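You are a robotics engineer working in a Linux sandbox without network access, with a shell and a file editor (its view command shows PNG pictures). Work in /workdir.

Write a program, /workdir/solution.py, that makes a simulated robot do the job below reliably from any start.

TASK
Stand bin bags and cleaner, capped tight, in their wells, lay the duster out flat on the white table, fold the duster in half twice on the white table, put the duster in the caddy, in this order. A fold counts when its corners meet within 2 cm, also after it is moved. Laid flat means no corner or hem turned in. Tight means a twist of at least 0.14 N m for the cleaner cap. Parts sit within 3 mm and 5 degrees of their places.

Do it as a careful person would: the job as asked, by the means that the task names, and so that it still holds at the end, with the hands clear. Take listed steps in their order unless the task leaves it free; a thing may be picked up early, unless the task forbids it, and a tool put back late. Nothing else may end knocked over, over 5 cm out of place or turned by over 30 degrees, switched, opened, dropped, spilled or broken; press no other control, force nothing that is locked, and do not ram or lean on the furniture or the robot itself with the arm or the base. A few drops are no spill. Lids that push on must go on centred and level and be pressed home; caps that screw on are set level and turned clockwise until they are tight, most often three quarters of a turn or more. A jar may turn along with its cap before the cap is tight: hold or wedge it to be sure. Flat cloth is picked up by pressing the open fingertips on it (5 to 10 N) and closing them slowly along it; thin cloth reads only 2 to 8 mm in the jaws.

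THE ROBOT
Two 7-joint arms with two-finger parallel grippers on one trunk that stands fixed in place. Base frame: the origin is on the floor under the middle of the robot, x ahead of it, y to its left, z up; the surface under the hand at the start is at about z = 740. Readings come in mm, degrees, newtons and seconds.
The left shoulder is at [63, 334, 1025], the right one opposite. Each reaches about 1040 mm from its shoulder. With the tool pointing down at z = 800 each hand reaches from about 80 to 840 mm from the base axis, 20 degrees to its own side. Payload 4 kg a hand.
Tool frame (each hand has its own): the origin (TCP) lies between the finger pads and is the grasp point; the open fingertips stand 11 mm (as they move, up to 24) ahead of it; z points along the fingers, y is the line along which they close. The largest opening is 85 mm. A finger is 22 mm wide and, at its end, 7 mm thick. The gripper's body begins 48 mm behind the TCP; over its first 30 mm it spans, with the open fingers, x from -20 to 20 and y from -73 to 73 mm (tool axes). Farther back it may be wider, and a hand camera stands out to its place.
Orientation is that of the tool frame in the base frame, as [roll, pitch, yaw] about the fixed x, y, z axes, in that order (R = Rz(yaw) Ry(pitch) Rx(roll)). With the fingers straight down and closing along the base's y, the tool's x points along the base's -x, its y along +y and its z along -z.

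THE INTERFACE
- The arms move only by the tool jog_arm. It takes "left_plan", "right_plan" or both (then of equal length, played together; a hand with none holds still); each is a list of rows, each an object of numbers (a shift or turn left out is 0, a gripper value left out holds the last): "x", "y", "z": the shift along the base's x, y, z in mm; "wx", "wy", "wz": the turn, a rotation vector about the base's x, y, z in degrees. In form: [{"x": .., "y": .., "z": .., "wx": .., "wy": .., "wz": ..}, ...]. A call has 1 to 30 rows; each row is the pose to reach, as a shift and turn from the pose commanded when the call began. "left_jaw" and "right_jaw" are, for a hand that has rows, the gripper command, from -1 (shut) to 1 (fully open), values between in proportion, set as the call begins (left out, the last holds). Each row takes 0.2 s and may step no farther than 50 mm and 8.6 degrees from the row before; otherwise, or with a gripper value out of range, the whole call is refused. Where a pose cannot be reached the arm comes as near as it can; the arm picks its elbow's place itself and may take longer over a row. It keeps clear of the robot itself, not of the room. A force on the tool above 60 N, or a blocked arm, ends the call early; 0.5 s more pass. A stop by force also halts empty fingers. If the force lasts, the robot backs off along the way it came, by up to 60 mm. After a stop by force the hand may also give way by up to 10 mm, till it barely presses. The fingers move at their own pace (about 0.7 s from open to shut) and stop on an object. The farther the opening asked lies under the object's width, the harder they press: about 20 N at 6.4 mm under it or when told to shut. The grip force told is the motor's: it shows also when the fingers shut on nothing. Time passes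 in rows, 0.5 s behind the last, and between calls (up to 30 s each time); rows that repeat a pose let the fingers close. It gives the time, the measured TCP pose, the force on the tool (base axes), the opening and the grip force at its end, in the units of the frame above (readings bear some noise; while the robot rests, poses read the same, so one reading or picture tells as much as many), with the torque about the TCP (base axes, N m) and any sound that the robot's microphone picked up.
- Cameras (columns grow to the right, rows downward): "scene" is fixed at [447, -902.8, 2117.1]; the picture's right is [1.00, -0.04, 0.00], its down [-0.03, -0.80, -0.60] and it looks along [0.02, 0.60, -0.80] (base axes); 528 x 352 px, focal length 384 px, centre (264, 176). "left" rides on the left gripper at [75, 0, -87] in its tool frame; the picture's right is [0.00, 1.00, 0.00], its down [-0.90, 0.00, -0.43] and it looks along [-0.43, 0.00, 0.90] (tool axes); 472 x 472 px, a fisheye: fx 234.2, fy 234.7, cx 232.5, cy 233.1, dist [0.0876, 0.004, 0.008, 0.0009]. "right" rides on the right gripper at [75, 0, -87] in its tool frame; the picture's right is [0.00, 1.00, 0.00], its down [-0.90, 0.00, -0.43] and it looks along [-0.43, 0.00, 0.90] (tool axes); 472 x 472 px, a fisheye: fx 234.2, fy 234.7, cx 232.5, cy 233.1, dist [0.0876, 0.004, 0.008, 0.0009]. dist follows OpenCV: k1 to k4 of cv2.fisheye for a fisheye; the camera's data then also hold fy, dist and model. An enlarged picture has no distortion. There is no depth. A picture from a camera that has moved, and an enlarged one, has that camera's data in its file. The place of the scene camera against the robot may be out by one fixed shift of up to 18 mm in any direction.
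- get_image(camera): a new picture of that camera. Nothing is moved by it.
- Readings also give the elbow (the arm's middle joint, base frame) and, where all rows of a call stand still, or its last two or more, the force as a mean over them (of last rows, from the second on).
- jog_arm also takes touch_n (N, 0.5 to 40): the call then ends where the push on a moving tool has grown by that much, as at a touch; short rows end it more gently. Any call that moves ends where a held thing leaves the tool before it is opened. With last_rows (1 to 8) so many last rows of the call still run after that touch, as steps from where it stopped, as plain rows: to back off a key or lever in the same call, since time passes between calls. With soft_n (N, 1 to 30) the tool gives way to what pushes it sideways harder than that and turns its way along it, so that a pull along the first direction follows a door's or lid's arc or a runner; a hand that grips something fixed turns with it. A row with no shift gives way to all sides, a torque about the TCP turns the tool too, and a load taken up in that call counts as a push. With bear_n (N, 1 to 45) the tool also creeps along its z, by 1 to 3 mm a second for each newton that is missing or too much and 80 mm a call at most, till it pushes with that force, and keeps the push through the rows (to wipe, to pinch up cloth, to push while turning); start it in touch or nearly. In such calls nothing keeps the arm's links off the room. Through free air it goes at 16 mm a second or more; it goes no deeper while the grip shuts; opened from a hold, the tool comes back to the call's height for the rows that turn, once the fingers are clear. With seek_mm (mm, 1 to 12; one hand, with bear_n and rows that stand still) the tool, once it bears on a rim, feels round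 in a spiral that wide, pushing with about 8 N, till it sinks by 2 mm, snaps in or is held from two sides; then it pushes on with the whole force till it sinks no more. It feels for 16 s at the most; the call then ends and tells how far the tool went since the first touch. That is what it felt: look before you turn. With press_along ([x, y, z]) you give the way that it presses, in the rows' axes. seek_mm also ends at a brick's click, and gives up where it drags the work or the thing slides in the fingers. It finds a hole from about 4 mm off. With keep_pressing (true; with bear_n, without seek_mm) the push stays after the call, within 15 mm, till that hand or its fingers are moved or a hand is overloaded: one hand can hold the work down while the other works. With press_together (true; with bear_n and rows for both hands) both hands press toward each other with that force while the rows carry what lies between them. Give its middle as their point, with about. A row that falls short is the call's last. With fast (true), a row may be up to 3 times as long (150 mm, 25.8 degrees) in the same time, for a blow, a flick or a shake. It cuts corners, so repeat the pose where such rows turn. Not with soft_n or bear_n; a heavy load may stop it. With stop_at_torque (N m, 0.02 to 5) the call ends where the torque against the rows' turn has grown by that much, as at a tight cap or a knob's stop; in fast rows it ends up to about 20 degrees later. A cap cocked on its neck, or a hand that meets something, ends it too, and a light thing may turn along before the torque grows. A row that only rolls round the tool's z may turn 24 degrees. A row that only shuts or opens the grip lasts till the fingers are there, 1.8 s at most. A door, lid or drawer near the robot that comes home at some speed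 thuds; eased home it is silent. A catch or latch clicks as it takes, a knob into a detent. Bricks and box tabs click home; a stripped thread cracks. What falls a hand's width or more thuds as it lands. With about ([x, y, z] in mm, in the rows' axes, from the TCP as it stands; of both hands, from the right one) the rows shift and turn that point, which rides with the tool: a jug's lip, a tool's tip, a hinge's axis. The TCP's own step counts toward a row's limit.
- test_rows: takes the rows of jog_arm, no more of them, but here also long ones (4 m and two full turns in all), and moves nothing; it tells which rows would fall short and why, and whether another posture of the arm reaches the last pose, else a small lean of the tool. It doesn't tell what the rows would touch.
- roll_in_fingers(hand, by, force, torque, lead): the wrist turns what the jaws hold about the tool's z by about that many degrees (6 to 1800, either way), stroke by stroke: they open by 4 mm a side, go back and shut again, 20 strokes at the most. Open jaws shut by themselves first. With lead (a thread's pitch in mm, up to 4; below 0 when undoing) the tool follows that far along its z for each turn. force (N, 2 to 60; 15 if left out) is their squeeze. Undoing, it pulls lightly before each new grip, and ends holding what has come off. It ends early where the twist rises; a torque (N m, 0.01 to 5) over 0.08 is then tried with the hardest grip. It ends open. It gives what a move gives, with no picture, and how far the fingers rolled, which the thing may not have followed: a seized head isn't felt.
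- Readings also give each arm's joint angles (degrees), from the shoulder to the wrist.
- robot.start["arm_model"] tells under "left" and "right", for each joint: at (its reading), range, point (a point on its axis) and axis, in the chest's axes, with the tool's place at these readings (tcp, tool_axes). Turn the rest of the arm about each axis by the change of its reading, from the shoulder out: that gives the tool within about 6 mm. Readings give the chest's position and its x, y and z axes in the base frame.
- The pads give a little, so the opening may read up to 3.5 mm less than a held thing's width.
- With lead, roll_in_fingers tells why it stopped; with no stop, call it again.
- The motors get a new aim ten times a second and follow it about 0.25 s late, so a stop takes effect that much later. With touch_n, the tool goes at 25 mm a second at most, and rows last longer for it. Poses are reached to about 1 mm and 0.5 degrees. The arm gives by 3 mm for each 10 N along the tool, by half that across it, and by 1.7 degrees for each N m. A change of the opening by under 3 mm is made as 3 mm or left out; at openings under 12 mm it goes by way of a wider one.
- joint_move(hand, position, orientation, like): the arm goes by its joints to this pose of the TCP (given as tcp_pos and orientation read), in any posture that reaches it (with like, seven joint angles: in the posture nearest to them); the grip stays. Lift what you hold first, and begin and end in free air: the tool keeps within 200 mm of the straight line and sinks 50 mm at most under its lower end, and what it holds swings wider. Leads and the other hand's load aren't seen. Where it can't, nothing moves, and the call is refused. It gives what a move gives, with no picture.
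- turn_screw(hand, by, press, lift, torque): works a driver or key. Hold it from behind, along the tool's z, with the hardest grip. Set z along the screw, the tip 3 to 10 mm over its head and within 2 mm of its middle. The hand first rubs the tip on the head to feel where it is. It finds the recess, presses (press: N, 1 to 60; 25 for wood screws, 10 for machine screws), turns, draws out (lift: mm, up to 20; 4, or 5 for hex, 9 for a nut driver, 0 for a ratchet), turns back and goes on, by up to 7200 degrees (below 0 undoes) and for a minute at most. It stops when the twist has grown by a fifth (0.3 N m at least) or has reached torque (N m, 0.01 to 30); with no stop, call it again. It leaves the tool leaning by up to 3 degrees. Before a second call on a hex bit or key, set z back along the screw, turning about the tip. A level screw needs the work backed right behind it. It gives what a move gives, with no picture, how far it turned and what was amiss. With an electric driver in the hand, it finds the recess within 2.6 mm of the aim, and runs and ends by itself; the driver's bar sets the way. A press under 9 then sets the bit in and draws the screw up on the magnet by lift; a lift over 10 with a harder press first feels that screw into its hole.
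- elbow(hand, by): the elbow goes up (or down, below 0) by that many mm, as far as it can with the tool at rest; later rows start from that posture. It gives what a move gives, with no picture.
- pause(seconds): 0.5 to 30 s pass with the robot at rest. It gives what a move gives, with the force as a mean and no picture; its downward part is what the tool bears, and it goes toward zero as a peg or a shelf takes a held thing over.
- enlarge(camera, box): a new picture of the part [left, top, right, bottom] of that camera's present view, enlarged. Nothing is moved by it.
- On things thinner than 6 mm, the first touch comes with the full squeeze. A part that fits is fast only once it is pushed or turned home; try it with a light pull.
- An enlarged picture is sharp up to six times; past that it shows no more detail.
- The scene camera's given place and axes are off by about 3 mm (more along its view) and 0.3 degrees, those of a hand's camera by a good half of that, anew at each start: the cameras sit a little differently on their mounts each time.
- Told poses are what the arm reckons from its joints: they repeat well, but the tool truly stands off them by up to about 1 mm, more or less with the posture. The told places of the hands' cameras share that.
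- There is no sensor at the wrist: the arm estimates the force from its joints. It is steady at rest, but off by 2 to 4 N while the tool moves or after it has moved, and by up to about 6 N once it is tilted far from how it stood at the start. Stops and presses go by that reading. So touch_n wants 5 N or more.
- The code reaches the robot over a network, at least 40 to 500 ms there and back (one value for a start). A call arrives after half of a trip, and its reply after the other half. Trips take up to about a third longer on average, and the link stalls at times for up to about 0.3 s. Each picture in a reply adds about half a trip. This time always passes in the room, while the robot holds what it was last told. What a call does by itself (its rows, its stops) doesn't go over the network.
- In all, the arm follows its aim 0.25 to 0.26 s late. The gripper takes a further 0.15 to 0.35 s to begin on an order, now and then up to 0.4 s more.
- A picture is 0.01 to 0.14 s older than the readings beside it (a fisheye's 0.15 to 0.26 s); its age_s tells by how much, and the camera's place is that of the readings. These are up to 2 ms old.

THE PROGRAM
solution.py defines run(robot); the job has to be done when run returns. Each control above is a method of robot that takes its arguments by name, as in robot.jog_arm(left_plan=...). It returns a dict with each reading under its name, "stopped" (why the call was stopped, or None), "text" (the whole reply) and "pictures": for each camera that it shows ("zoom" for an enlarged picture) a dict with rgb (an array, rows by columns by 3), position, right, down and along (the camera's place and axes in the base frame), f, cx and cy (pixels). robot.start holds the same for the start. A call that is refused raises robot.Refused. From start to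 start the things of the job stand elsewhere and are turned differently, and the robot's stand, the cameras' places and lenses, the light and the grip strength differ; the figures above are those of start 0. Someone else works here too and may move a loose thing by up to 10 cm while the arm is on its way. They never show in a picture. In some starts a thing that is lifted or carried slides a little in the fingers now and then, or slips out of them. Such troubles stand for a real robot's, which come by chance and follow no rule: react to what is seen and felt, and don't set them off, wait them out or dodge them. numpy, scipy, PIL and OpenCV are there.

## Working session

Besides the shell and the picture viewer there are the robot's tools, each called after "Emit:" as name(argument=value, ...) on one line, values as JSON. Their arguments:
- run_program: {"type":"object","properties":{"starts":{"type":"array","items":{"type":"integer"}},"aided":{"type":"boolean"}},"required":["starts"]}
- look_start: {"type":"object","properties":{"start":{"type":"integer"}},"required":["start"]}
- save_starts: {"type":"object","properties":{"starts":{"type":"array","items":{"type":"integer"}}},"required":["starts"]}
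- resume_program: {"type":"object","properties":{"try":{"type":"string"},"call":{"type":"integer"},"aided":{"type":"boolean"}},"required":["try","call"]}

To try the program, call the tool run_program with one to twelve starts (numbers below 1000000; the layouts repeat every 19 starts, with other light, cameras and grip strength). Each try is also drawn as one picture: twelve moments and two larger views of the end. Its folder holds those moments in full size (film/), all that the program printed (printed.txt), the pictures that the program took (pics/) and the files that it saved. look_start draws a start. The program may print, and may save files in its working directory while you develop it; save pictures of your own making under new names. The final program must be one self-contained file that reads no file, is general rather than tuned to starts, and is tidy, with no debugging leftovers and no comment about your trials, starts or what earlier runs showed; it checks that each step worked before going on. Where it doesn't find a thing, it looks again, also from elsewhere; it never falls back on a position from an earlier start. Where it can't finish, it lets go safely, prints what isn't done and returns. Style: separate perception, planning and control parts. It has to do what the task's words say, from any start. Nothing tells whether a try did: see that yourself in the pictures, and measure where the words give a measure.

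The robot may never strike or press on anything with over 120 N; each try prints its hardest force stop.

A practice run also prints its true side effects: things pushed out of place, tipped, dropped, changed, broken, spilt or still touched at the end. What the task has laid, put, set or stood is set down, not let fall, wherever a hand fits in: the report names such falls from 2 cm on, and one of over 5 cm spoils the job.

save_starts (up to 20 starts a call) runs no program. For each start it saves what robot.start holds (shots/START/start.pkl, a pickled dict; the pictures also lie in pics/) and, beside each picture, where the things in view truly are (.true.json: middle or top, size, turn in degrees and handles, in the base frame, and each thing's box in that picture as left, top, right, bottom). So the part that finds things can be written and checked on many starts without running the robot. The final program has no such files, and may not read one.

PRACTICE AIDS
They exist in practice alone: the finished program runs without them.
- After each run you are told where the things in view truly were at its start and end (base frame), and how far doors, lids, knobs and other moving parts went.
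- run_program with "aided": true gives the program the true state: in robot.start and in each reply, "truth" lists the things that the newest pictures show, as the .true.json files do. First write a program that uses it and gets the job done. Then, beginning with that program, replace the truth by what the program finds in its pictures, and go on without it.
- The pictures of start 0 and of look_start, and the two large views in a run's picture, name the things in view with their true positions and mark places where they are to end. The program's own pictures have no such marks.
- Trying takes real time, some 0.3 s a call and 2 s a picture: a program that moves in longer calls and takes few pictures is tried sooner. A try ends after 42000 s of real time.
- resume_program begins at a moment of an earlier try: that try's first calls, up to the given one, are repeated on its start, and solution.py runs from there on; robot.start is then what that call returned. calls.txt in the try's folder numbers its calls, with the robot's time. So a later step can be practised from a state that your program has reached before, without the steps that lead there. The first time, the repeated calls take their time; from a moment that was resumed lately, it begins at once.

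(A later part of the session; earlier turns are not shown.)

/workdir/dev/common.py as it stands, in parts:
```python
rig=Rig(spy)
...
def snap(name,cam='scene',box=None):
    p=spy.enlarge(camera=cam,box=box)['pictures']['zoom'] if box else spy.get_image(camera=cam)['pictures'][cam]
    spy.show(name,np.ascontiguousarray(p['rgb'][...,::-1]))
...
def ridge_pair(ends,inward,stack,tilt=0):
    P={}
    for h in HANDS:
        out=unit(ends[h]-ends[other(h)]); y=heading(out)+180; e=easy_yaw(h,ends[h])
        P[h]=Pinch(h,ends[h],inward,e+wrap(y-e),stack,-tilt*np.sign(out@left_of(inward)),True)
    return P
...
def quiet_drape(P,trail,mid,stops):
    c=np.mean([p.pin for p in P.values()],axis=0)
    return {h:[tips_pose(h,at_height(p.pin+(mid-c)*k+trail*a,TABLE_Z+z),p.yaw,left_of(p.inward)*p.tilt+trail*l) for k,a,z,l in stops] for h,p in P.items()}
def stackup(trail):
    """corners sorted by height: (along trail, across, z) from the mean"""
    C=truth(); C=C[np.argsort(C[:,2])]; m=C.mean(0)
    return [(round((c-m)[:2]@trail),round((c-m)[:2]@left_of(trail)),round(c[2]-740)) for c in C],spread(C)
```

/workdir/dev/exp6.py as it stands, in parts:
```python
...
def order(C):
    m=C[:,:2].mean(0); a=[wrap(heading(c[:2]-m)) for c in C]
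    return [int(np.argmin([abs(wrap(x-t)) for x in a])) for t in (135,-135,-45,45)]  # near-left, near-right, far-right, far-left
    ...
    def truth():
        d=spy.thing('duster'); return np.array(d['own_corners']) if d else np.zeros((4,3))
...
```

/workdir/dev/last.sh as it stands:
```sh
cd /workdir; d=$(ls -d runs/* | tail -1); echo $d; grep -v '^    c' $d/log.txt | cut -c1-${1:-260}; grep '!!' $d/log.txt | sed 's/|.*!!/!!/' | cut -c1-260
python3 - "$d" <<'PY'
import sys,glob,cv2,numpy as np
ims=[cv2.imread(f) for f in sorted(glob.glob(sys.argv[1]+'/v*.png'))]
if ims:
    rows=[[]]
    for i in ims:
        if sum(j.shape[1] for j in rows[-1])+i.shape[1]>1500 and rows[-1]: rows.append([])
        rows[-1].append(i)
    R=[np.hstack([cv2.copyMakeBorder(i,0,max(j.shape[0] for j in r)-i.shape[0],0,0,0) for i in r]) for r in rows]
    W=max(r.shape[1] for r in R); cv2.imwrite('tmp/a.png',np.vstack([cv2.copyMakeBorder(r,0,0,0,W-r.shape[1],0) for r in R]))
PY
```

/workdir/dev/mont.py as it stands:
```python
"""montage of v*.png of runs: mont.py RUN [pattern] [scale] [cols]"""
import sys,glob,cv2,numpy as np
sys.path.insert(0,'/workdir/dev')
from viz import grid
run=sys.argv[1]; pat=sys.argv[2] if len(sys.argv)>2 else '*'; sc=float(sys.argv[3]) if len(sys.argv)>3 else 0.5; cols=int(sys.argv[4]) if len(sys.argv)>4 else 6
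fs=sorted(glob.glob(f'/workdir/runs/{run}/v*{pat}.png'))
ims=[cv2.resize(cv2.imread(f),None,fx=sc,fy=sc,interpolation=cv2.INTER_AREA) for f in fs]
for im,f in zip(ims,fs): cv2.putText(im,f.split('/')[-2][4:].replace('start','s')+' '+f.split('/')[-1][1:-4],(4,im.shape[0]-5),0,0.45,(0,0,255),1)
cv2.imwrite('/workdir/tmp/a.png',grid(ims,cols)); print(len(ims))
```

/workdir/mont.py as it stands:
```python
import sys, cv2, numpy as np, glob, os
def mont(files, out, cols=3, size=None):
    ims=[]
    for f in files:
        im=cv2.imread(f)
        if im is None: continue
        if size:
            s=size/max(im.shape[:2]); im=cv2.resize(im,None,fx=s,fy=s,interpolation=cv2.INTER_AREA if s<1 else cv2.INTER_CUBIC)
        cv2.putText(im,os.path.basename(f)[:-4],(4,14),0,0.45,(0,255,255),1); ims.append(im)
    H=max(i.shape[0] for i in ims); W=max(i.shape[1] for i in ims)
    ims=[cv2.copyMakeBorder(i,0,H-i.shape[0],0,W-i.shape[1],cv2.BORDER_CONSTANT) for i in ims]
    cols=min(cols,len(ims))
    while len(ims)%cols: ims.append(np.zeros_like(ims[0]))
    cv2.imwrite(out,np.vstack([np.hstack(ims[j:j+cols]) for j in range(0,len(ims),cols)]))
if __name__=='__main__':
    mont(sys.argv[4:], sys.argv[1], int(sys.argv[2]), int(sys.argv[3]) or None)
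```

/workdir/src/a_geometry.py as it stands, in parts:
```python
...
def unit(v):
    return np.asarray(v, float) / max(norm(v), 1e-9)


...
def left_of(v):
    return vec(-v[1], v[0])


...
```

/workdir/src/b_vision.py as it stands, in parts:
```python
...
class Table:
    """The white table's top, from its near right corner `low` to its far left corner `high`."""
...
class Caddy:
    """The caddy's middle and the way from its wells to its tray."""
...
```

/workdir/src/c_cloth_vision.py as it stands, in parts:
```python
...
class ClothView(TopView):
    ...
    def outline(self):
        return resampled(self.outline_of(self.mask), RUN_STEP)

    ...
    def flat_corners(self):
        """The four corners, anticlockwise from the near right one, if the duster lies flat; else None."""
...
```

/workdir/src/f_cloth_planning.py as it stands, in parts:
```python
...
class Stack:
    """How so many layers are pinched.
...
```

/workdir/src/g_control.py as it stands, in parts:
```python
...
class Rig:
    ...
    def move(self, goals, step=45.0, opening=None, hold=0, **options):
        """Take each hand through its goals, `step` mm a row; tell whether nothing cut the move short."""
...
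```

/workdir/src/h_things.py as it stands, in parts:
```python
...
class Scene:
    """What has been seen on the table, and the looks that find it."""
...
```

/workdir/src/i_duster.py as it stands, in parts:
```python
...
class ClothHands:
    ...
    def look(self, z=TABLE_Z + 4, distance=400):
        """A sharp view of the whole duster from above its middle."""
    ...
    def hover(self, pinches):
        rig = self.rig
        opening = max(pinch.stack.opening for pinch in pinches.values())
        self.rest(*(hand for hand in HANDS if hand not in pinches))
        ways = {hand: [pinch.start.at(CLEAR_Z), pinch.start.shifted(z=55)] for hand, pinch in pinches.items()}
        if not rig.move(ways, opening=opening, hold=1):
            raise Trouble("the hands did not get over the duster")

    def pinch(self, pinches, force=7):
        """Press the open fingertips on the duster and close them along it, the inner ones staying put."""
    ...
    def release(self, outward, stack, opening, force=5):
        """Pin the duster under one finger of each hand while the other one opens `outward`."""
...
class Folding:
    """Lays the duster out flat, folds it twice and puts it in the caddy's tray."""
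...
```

Emit:
resume_program(try="038_start1", call=152, aided=true)

```text
start 1: the program ran to its end; ended at 480 s after 74 calls; force stops 0; side effects: bag roll on the floor; picture: runs/044_start1/film.png
truly, at the start (base frame, mm): cleaner bottle middle [336.0, -506.0, 810.0], turned 162.0 degrees; bin bag roll middle [316.0, -121.0, 800.0], turned 118.0 degrees; cleaner cap middle [328.0, -226.0, 750.0], turned -66.0 degrees; duster middle [457.0, 269.0, 761.0], its own corners [[342.0, 227.0, 769.0], [453.0, 182.0, 748.0], [472.0, 230.0, 788.0], [485.0, 421.0, 743.0]], 31% lying open; white table top [540.0, -60.0, 740.0], turned -90.0 degrees; caddy top [520.0, -330.0, 744.0], turned -90.0 degrees; rag middle [471.0, -829.0, 752.0], its own corners [[425.0, -764.0, 743.0], [420.0, -775.0, 749.0], [398.0, -780.0, 743.0], [413.0, -769.0, 758.0]], 31% lying open; order thirteen bag middle [660.0, -800.0, 868.0], turned -87.0 degrees; order fifteen bag middle [660.0, -925.0, 868.0], turned -85.0 degrees
truly, at the end (base frame, mm): cleaner bottle middle [336.0, -506.0, 810.0], turned 162.0 degrees; cleaner cap middle [328.0, -226.0, 750.0], turned -66.0 degrees; duster middle [492.0, 86.0, 753.0], its own corners [[428.0, 163.0, 743.0], [429.0, 164.0, 749.0], [419.0, 155.0, 757.0], [417.0, 128.0, 743.0]], 27% lying open; white table top [540.0, -60.0, 740.0], turned -90.0 degrees; caddy top [520.0, -330.0, 744.0], turned -90.0 degrees; caddy middle [520.0, -370.0, 762.0], turned -90.0 degrees
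```

```bash
cd /workdir && sh dev/last.sh 220
```

```text
runs/044_start1
[8 t=328 r=8] look area 1.05 runs [302, 300, 300, 294] corners 10 [[608,-184,744],[614,113,750],[319,121,743],[314,-171,743]] open=1.0 top=750
[15 t=348 r=56] pinch {'left': ([468.0, 105.0], -1, 269, 1, 4.0), 'right': ([463.0, -166.0], -1, 89, 1, 4.0)} [[588,-183,744],[595,114,750],[343,122,743],[337,-173,743]] open=0.89 top=769
[18 t=356 r=97] l0 (array([-7.,  4.,  4.]), array([-12.,   7.,  -3.]))
[22 t=365 r=161] l25 (array([-4.,  2.,  5.]), array([-8.,  6.,  0.]))
[26 t=374 r=217] l25-0 (array([-3.,  3.,  5.]), array([-6.,  7.,  0.]))
[33 t=385 r=270] release  [[443,-131,746],[447,168,743],[445,171,748],[438,-125,747]] open=0.53 top=762
[41 t=401 r=288] look area 0.54 runs [302, 152, 148] corners 5 [[443,-131,746],[447,168,743],[445,171,748],[438,-125,747]] open=0.53 top=762
[41 t=401 r=288] FOLD1 (array([-2.,  3.,  5.]), array([-5.,  6.,  1.]))
[48 t=422 r=385] pinch {'left': ([575.0, 18.0], 89, 179, 2, 7.9), 'right': ([452.0, 20.0], 89, 359, 2, 9.4)} [[439,-102,745],[439,146,743],[438,150,748],[432,-90,747]] open=0.44 top=775
[49 t=425 r=405] hung ([(2, -5, 29), (-4, -2, 31), (20, 0, 37), (-18, 7, 53)], 39)
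[52 t=432 r=453] l0 ([(5, -5, 3), (-34, 7, 3), (15, -3, 6), (14, 0, 11)], 49)
[56 t=441 r=516] l40 ([(9, -3, 3), (-31, 8, 3), (15, -5, 7), (7, 1, 13)], 48)
[60 t=451 r=584] l40-0 ([(10, -4, 3), (-24, 6, 3), (13, -6, 8), (2, 5, 16)], 39)
[67 t=462 r=643] release  [[428,163,743],[429,164,749],[419,155,757],[417,128,743]] open=0.27 top=784
[74 t=478 r=657] look area 0.27 runs [156, 148] corners 2 [[428,163,743],[429,164,749],[419,155,757],[417,128,743]] open=0.27 top=784
[74 t=478 r=657] FOLD2 ([(11, -5, 3), (-25, 6, 3), (12, -6, 9), (2, 4, 17)], 38)
```

View /workdir/tmp/a.png

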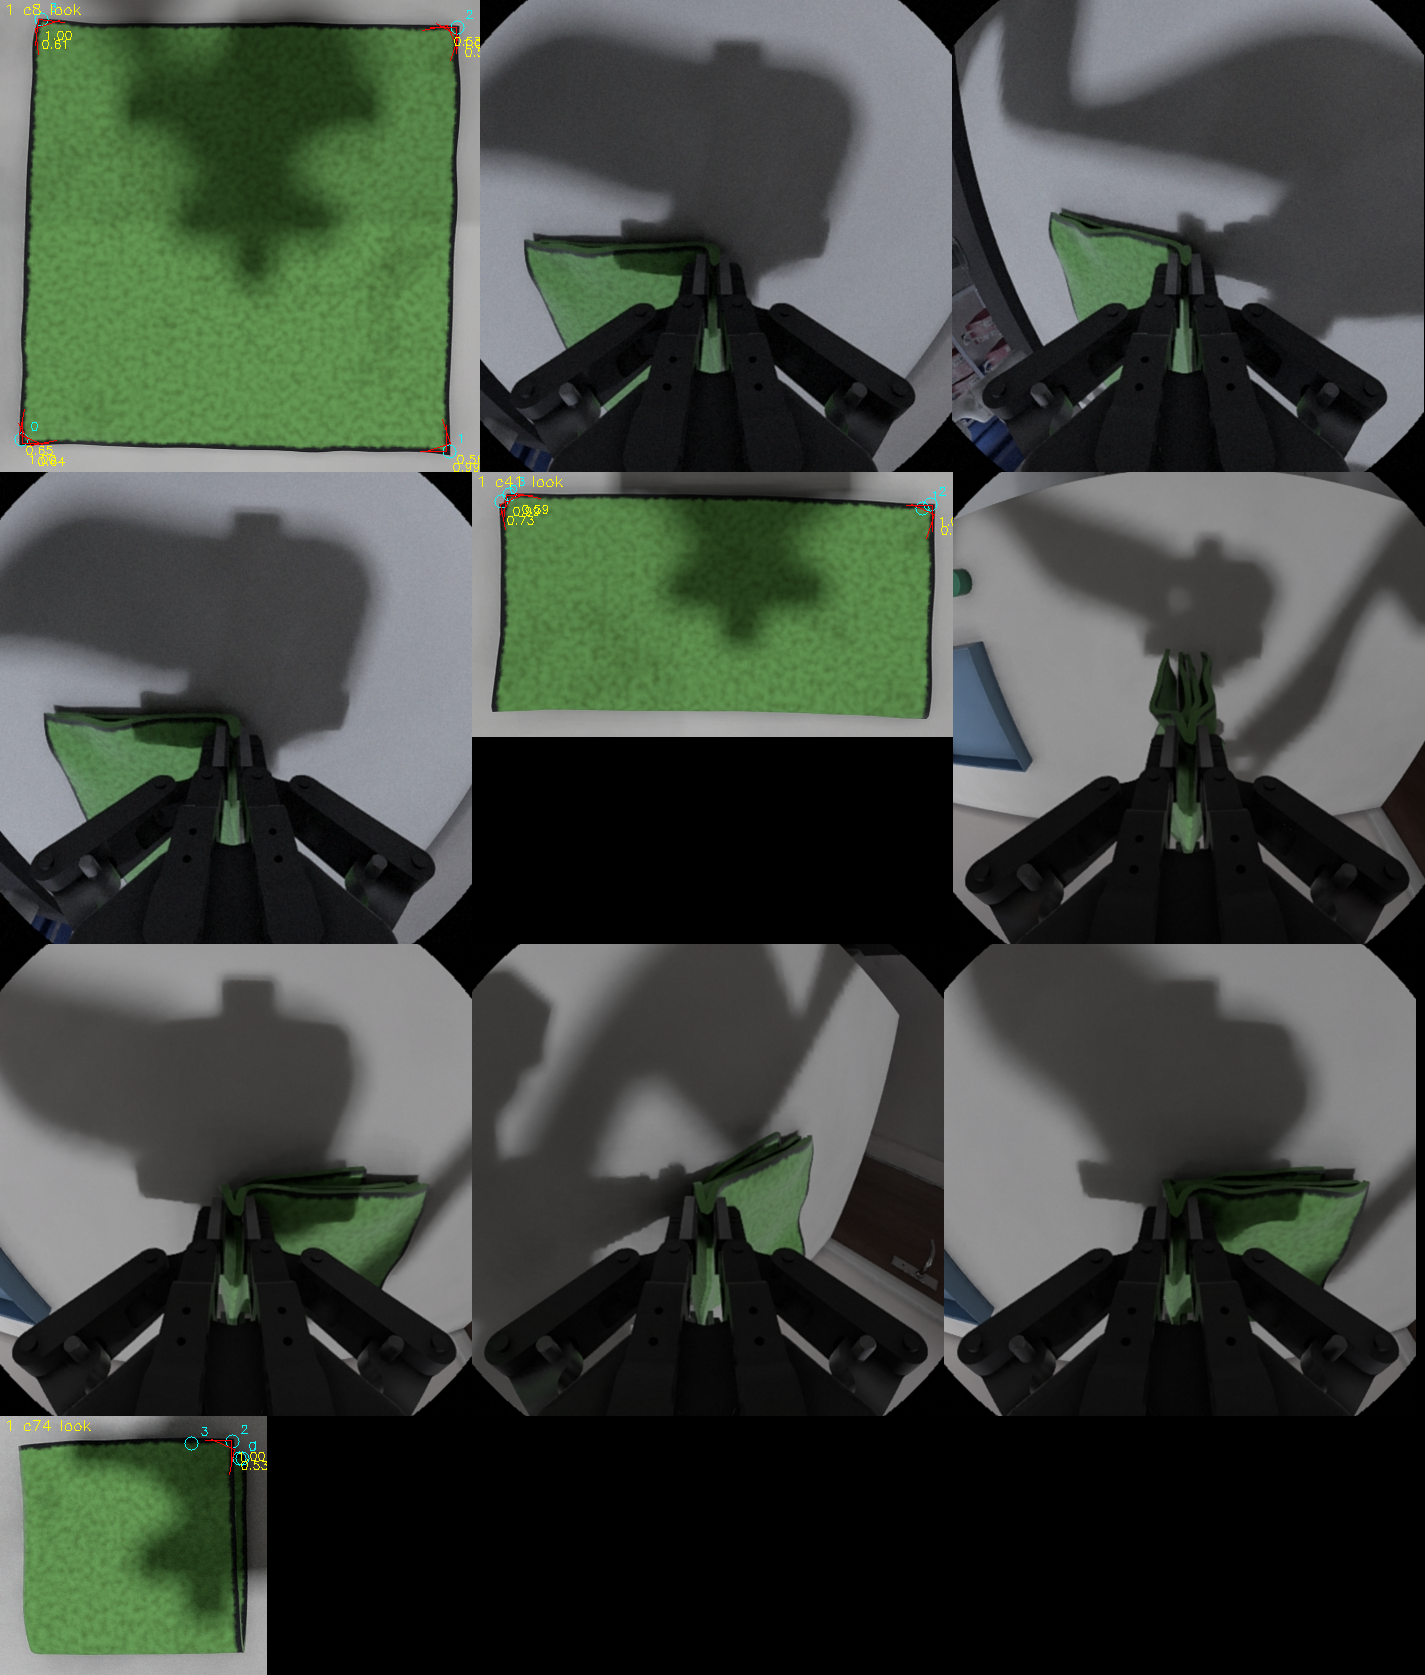

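```bash
cd /workdir && cat > tmp/trials.py <<'EOF'
exec(open('/workdir/dev/common.py').read())
sc=Scene(rig); sc.table=Table(vec(250,-662),vec(830,538)); sc.caddy=Caddy(vec(521,-371),vec(0,1))
fo=Folding(rig,sc); hands=fo.hands; hands.centre=vec(460,-30)
c=hands.look().flat_corners(); ids=order(truth())
left=unit(c[3]+c[2]-c[0]-c[1]); ahead=-left_of(left)
P=ridge_pair({'left':(c[2]+c[3])/2-left*12,'right':(c[0]+c[1])/2+left*12},ahead,Stack(1,36,0,6))
hands.hover(P); hands.pinch(P); mid=vec(500,20); T=-ahead
def f1():
    C=truth()[ids]; return (C[0]-C[3]).round(),(C[1]-C[2]).round()
go=lambda stops,step=25: rig.move(quiet_drape(P,T,mid,stops),step=step,hold=1)
go([(0,0,80,0),(0.5,0,160,0)])
for name,l,le,z in (('l25-0',25,0,10),):
    go([(1,110,150,l)],35); go([(1,110,128,l),(1,60,105,l),(1,10,75,l),(1,-30,40,l),(1,-60,z+2,l),(1,-70,z,le)]); spy.say(name,f1())
hands.release({h:-T for h in HANDS},SINGLE,50)
hands.centre=mid
v=hands.look(z=TABLE_Z+9,distance=330); spy.say('FOLD1',f1())
o=v.outline(); mid=(o.min(0)+o.max(0))/2; half=(o.max(0)-o.min(0))[0]/2
P=ridge_pair({'left':mid+ahead*(half-20),'right':mid-ahead*(half-16)},left,Stack(2,36,0,10),tilt=6); T=left
hands.hover(P); hands.pinch(P,force=7); mid=vec(500,100); snap('ridge','right')
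go([(0,0,80,0),(0.5,0,165,0)]); spy.say('hung',stackup(T)); snap('hung','right')
for name,l,le,z in (('l0',0,0,17),('l40',40,40,20),('l40-0',40,0,17)):
    go([(1,110,155,l)],35); go([(1,110,130,l),(1,60,108,l),(1,10,80,l),(1,-30,46,l),(1,-60,z+2,l),(1,-70,z,le)]); spy.say(name,stackup(T)); snap(name,'right')
    if name!='l40-0': go([(1,-20,110,0),(1,0,165,0)],35)
hands.release({h:-left for h in HANDS},DOUBLE,60); hands.centre=mid
v=hands.look(z=TABLE_Z+16,distance=330); spy.say('FOLD2',stackup(T))
EOF
```

```text
(no output)
```

Emit:
resume_program(try="038_start1", call=152, aided=true)

```text
start 1: the program ran to its end; ended at 462 s after 69 calls; force stops 0; side effects: bag roll on the floor; picture: runs/045_start1/film.png
truly, at the start (base frame, mm): cleaner bottle middle [336.0, -506.0, 810.0], turned 162.0 degrees; bin bag roll middle [316.0, -121.0, 800.0], turned 118.0 degrees; cleaner cap middle [328.0, -226.0, 750.0], turned -66.0 degrees; duster middle [457.0, 269.0, 761.0], its own corners [[342.0, 227.0, 769.0], [453.0, 182.0, 748.0], [472.0, 230.0, 788.0], [485.0, 421.0, 743.0]], 31% lying open; white table top [540.0, -60.0, 740.0], turned -90.0 degrees; caddy top [520.0, -330.0, 744.0], turned -90.0 degrees; rag middle [471.0, -829.0, 752.0], its own corners [[425.0, -764.0, 743.0], [420.0, -775.0, 749.0], [398.0, -780.0, 743.0], [413.0, -769.0, 758.0]], 31% lying open; order thirteen bag middle [660.0, -800.0, 868.0], turned -87.0 degrees; order fifteen bag middle [660.0, -925.0, 868.0], turned -85.0 degrees
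truly, at the end (base frame, mm): cleaner bottle middle [336.0, -506.0, 810.0], turned 162.0 degrees; cleaner cap middle [328.0, -226.0, 750.0], turned -66.0 degrees; duster middle [512.0, 96.0, 754.0], its own corners [[503.0, 123.0, 743.0], [507.0, 197.0, 743.0], [436.0, 158.0, 749.0], [433.0, 153.0, 743.0]], 30% lying open; white table top [540.0, -60.0, 740.0], turned -90.0 degrees; caddy top [520.0, -330.0, 744.0], turned -90.0 degrees; caddy middle [520.0, -370.0, 762.0], turned -90.0 degrees
```

```bash
cd /workdir && sh dev/last.sh 220 && python3 dev/mont.py "$(ls runs | tail -1)" '*' 0.6 4
```

```text
runs/045_start1
[8 t=328 r=8] look area 1.05 runs [302, 300, 300, 294] corners 8 [[608,-184,744],[614,113,750],[319,121,743],[314,-171,743]] open=1.0 top=750
[15 t=349 r=59] pinch {'left': ([468.0, 105.0], -1, 269, 1, 4.3), 'right': ([463.0, -165.0], -1, 89, 1, 4.0)} [[589,-184,744],[596,113,750],[341,120,743],[336,-174,743]] open=0.9 top=767
[18 t=358 r=116] l25-0 (array([-3.,  3.,  5.]), array([-8.,  7.,  1.]))
[24 t=368 r=167] release  [[444,-133,745],[447,167,743],[444,170,748],[436,-126,745]] open=0.53 top=767
[32 t=385 r=181] look area 0.54 runs [302, 152, 148] corners 5 [[444,-133,745],[447,167,743],[444,170,748],[436,-126,745]] open=0.53 top=767
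[32 t=385 r=181] FOLD1 (array([-3.,  3.,  5.]), array([-8.,  7.,  0.]))
[39 t=404 r=243] pinch {'left': ([574.0, 16.0], 89, 179, 2, 7.6), 'right': ([451.0, 18.0], 89, 359, 2, 4.0)} [[447,-117,745],[441,147,743],[437,150,748],[440,-109,747]] open=0.46 top=770
[41 t=407 r=266] hung ([(0, -20, 5), (-15, -15, 7), (24, 16, 34), (-10, 19, 37)], 50)
[44 t=414 r=309] l0 ([(11, -19, 3), (23, -21, 3), (-7, 16, 4), (-27, 24, 5)], 68)
[48 t=423 r=366] l40 ([(-4, -29, 3), (27, -30, 3), (-18, 35, 4), (-6, 24, 6)], 78)
[52 t=433 r=426] l40-0 ([(-34, -33, 3), (39, -36, 3), (-6, 38, 3), (1, 31, 9)], 86)
[59 t=444 r=475] release  [[503,123,743],[507,197,743],[436,158,749],[433,153,743]] open=0.3 top=782
[69 t=459 r=493] look area 0.30 runs [146, 110, 48, 38] corners 4 [[503,123,743],[507,197,743],[436,158,749],[433,153,743]] open=0.3 top=782
[69 t=459 r=493] FOLD2 ([(-34, -34, 3), (40, -37, 3), (-5, 37, 3), (0, 34, 9)], 86)
8
```

View /workdir/tmp/a.png

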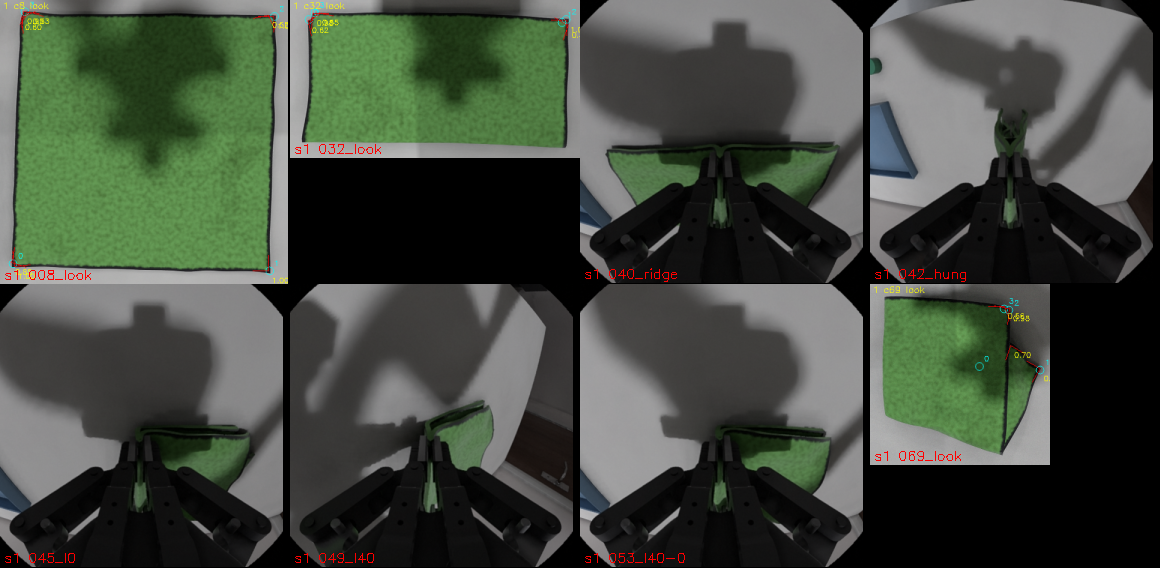

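```bash
cd /workdir && wc -l src/*.py dev/*.py && cat src/a_geometry.py src/f_cloth_planning.py
```

```text
   144 src/a_geometry.py
   293 src/b_vision.py
   128 src/c_cloth_vision.py
   166 src/e_planning.py
   189 src/f_cloth_planning.py
   170 src/g_control.py
   449 src/h_things.py
   245 src/i_duster.py
    55 dev/common.py
    36 dev/devrig.py
    84 dev/exp1.py
   107 dev/exp2.py
   110 dev/exp3.py
    61 dev/exp4.py
    19 dev/exp5.py
    31 dev/exp6.py
    10 dev/head.py
   149 dev/lib.py
     9 dev/mont.py
    24 dev/pinches.py
    25 dev/viz.py
  2504 total
"""Pack the cleaning caddy: bin bags, capped cleaner, and the duster laid out and folded twice.

Parts: geometry, perception (pictures to places), planning (places to poses),
control (poses to robot calls) and the job itself.  Lengths are mm, angles degrees.
"""
import math
from dataclasses import dataclass, field, replace
from functools import cached_property
from itertools import product

import cv2
import numpy as np
from scipy import ndimage, optimize, signal
from scipy.spatial.transform import Rotation

# ======================================================================
# Geometry
# ======================================================================

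HANDS = ("left", "right")
TABLE_Z = 740.0
TABLE_SIZE = np.array([580.0, 1200.0])
FINGERS_DOWN = np.diag([-1.0, 1.0, -1.0])


def vec(*values):
    return np.array(values, float)


def at_height(point, z):
    return vec(point[0], point[1], z)


def norm(v):
    return float(np.linalg.norm(v))


def unit(v):
    return np.asarray(v, float) / max(norm(v), 1e-9)


def heading(v):
    return math.degrees(math.atan2(v[1], v[0]))


def direction(angle):
    return vec(math.cos(math.radians(angle)), math.sin(math.radians(angle)))


def wrap(angle, period=360.0):
    return (angle + period / 2) % period - period / 2


def cross2(a, b):
    return a[0] * b[1] - a[1] * b[0]


def left_of(v):
    return vec(-v[1], v[0])


def turn_matrix(rotvec):
    return Rotation.from_rotvec(rotvec, degrees=True).as_matrix()


def turn_between(start, end):
    return Rotation.from_matrix(end @ start.T).as_rotvec(degrees=True)


@dataclass
class Pose:
    """A tool pose: fingers down, turned by `yaw`, their tips then swung out by `lean` (x, y)."""
    point: np.ndarray
    yaw: float
    lean: np.ndarray = field(default_factory=lambda: np.zeros(2))

    @property
    def axes(self):
        swing = turn_matrix([self.lean[1], -self.lean[0], 0.0])
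        return swing @ turn_matrix([0.0, 0.0, self.yaw]) @ FINGERS_DOWN

    def shifted(self, x=0.0, y=0.0, z=0.0):
        return replace(self, point=self.point + vec(x, y, z))

    def at(self, z):
        return replace(self, point=at_height(self.point, z))

    def backed(self, distance):
        return replace(self, point=self.point - self.axes[:, 2] * distance)

    def toward(self, other, share):
        return Pose(self.point + (other.point - self.point) * share,
                    self.yaw + (other.yaw - self.yaw) * share,
                    self.lean + (other.lean - self.lean) * share)

    @staticmethod
    def from_axes(point, axes, yaw_near):
        along = axes[:, 2]
        lean = unit(along[:2]) * math.degrees(math.acos(np.clip(-along[2], -1, 1)))
        level = turn_matrix([-lean[1], lean[0], 0.0]) @ axes
        return Pose(point, yaw_near + wrap(heading(level[:, 1]) - 90 - yaw_near), lean)


class Camera:
    """Projection of one picture, pinhole or fisheye."""

    def __init__(self, data):
        self.rgb = data.get("rgb")
        self.position = np.asarray(data["position"], float)
        self.axes = np.array([data["right"], data["down"], data["along"]], float)
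        self.focal = vec(data["f"], data.get("fy", data["f"]))
        self.centre = vec(data["cx"], data["cy"])
        self.dist = np.asarray(data["dist"], float) if data.get("model") == "fisheye" else None

    def _fisheye_radius(self, angle):
        return angle * (1 + sum(k * angle ** (2 * i + 2) for i, k in enumerate(self.dist)))

    def project(self, points):
        local = (np.asarray(points, float) - self.position) @ self.axes.T
        if self.dist is None:
            scale = 1 / np.maximum(local[..., 2], 1e-6)
        else:
            radius = np.hypot(local[..., 0], local[..., 1]) + 1e-9
            scale = self._fisheye_radius(np.arctan2(radius, local[..., 2])) / radius
        return self.centre + self.focal * local[..., :2] * scale[..., None] + PIXEL_SHIFT

    def rays(self, pixels):
        flat = (np.asarray(pixels, float) - PIXEL_SHIFT - self.centre) / self.focal
        depth = np.ones(flat.shape[:-1])
        if self.dist is not None:
            radius = np.linalg.norm(flat, axis=-1) + 1e-9
            angles = np.linspace(0, 1.5, 600)
            angle = np.interp(radius, self._fisheye_radius(angles), angles)
            flat, depth = flat * (np.sin(angle) / radius)[..., None], np.cos(angle)
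        rays = np.concatenate([flat, depth[..., None]], -1) @ self.axes
        return rays / np.linalg.norm(rays, axis=-1, keepdims=True)

    def slide(self, point, z):
        """The place at height z that lies on the same line of sight as `point`."""
        ray = np.asarray(point, float) - self.position
        return self.position + ray * ((z - self.position[2]) / ray[..., 2:3])


PIXEL_SHIFT = -0.5


# ----------------------------------------------------------------------
# Pinches on the duster
# ----------------------------------------------------------------------

@dataclass(frozen=True)
class Stack:
    """How so many layers are pinched.

    The inner finger presses on them `bite` in from their edge.  The outer one, lower by `drop`,
    sweeps the edge in till it stands between the pads as a ridge about `ridge` wide.
    """
    layers: int
    bite: float
    drop: float
    ridge: float

    @property
    def opening(self):
        return self.bite + 8

    @property
    def top(self):
        return TABLE_Z + 2 + 4 * self.layers


SINGLE, DOUBLE, FOURFOLD = Stack(1, 44, 0, 6), Stack(2, 54, 4, 10), Stack(4, 50, 12, 16)
CORNER_INSET = 22.0


@dataclass(frozen=True)
class Pinch:
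    """A hand's pinch with its inner finger on `pin`; `inward` points from the outer finger to it."""
    hand: str
    pin: np.ndarray
    inward: np.ndarray
    yaw: float
    stack: Stack = SINGLE
    tilt: float = 0.0
    centred: bool = False

    @staticmethod
    def on_edge(hand, edge, inward, yaw=None, stack=SINGLE):
        yaw = yaw_closing_along(hand, edge, inward) if yaw is None else yaw
        return Pinch(hand, edge + inward * stack.bite, inward, yaw, stack)

    def pose(self, opening, z):
        """The pose at that opening, with the inner fingertip on the pin at the height z."""
        lean = math.asin(min(self.stack.drop / (opening + 7), 0.38))
        to_middle = np.append(self.inward * math.cos(lean), math.sin(lean)) * -opening / 2 * (not self.centred)
        return Pose(at_height(self.pin, z) + to_middle, self.yaw,
                    self.inward * math.degrees(lean) + left_of(self.inward) * self.tilt).backed(tips_ahead(opening))

    @property
    def start(self):
        return self.pose(self.stack.opening, self.stack.top)

    def possible(self, table, caddy, most_strain=6):
        return (table.holds(self.pin - self.inward * self.stack.bite, 6)
                and abs(self.yaw - easy_yaw(self.hand, self.pin)) < 160
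                and clearance(self.start, self.stack.opening, {}, caddy) > 4
                and strain(self.hand, self.start) <= most_strain)


def flat_middle(table, caddy):
    """Where the duster is laid out: beside the caddy and as near as both hands work well."""
    return vec(max(table.low[0] + 20, 310), caddy.middle[1] + CADDY_SIZE[1] / 2 + 50) + DUSTER_SIDE / 2


def hem_point(run, distance):
    """The point so far along a line that has the cloth on its left, and the way into the cloth."""
    index = round(distance / RUN_STEP)
    inward = left_of(unit(run[min(index + 7, len(run) - 1)] - run[max(index - 7, 0)]))
    return run[index] + inward * 2, inward


def run_length(run):
    return (len(run) - 1) * RUN_STEP


@dataclass
class Spread:
    """Two pinches on one hem, `span` apart along it; the cloth is to trail toward `side` * x."""
    pinches: dict
    span: float
    side: int

    @property
    def chord(self):
        return self.pinches["left"].pin - self.pinches["right"].pin

    @property
    def turn(self):
        return wrap(90 - heading(self.chord))

    def end_yaw(self, hand):
        pinch = self.pinches[hand]
        return pinch.yaw + self.turn + wrap(heading(vec(self.side, 0)) - heading(pinch.inward) - self.turn)

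    def spare_room(self, middle):
        """The gap between the hands where they are nearest; none if a wrist would come to its end."""
        room = min(norm(self.chord), self.span)
        for hand, way in zip(HANDS, (1, -1)):
            if abs(self.end_yaw(hand) - easy_yaw(hand, middle + vec(-100, way * 100))) > 160:
                return 0.0
            room -= 55 if direction(self.end_yaw(hand) + 180)[1] * way > 0 else 100
        return room

    def ways(self, middle):
        """Lift the duster till it hangs from the taut hem, then lay it down, drawing it along."""
        bite = SINGLE.bite
        end = middle + vec(self.side * (bite - DUSTER_SIDE / 2), (DUSTER_SIDE - 2 * CORNER_INSET - self.span) / 4)
        start = (self.pinches["left"].pin + self.pinches["right"].pin) / 2
        hung = end + vec(self.side * (DUSTER_SIDE - 6), 0)
        ways = {}
        for hand, way in zip(HANDS, (1, -1)):
            yaw, end_yaw = self.pinches[hand].yaw, self.end_yaw(hand)
            ways[hand] = []
            for share, height in ((0, 70), (0.2, 170), (0.4, 240), (0.6, 290), (0.8, 330), (1, 330)):
                width = norm(self.chord) + (self.span - 3 - norm(self.chord)) * share
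                aside = direction(heading(self.chord) + self.turn * share) * way * width / 2
                tips = at_height(start + (hung - start) * share + aside, TABLE_Z + height)
                ways[hand].append(tips_pose(hand, tips, yaw + (end_yaw - yaw) * share))
            for place, height in ((hung, 255), (end + vec(self.side * 76, 0), 36), (end, 10)):
                ways[hand].append(tips_pose(hand, at_height(place + aside, TABLE_Z + height), end_yaw))
        return ways


def plan_spread(runs, table, caddy, chance):
    """The widest two-handed hold on one of the hems; None if none is wide enough."""
    middle = flat_middle(table, caddy)
    best, best_worth = None, 0.0
    for run in runs:
        luck = chance.uniform(0, 25)
        for insets in product(CORNER_INSET + 2 + vec(0, 25, 50, 80), repeat=2):
            span = run_length(run) - sum(insets)
            if span < 125 or span > DUSTER_SIDE - 30 or span + luck < best_worth:
                continue
            ends = [hem_point(run, insets[0]), hem_point(run, run_length(run) - insets[1])]
            for side, *flips in product((1, -1), (0, 180, -180), (0, 180, -180)):
                spread = Spread({hand: Pinch.on_edge(hand, *end, yaw_closing_along(hand, *end) + flip)
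                                 for hand, end, flip in zip(HANDS, ends[::side], flips)}, span, side)
                room = spread.spare_room(middle)
                worth = span + luck - abs(spread.turn) / 6 - max(60 - room, 0) / 4
                if (worth > best_worth and room > 15 and abs(spread.turn) < 95
                        and all(pinch.possible(table, caddy) for pinch in spread.pinches.values())):
                    best, best_worth = spread, worth
    return best


def plan_trail(view, table, caddy, chance):
    """A left-handed pinch, at a corner if there is one, and the yaw at which the cloth trails from it."""
    options = []
    for run in view.hem_runs():
        length = run_length(run)
        for tip, distance, aslant in ((run[0], CORNER_INSET, 45), (run[-1], length - CORNER_INSET, -45)):
            edge, inward = hem_point(run, distance)
            at_corner = view.corners_near(tip, direction(heading(inward) - aslant), 10)
            options.append((min(length, 120) + 100 * bool(at_corner), edge, inward, aslant, SINGLE))
    outline = view.outline()
    for distance in np.arange(20, run_length(outline) - 20, 40):
        edge, inward = hem_point(outline, distance)
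        options.append((norm(edge - outline.mean(0)) / 4, edge, inward, 0, DOUBLE))
    for _, edge, inward, aslant, stack in sorted(options, key=lambda option: chance.uniform(0, 70) - option[0]):
        turn = wrap(-90 + aslant - heading(inward))
        pinch = Pinch.on_edge("left", edge, inward, yaw_closing_along("left", edge, inward, turn), stack)
        if pinch.possible(table, caddy, most_strain=15):
            return pinch, turn
    return None


def trail_way(pinch, turn, middle):
    """Lift the duster till it hangs free, then lay it down, drawing it away from the caddy."""
    x = middle[0] - 20
    stops = [(x, middle[1] + 60, 330), (x, middle[1] - 110, 420), (x, middle[1] + 140, 90), (x, middle[1] + 230, 10)]
    return ([tips_pose("left", at_height(pinch.pin, TABLE_Z + 110), pinch.yaw)]
            + [tips_pose("left", vec(x, y, TABLE_Z + height), pinch.yaw + turn) for x, y, height in stops])


def fold_way(pinch, goal, shares):
    """Poses at those shares of an arch from the pinch to `goal`, leaning more and more ahead."""
    start = at_height(pinch.pin, pinch.stack.top)
    poses = []
    for share in shares:
        gone = share / 2 + (1 - math.cos(math.pi * share)) / 4
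        tips = start + (goal - start) * gone + vec(0, 0, 85 * math.sin(math.pi * share))
        poses.append(tips_pose(pinch.hand, tips, pinch.yaw, pinch.inward * 10))
    return poses
```

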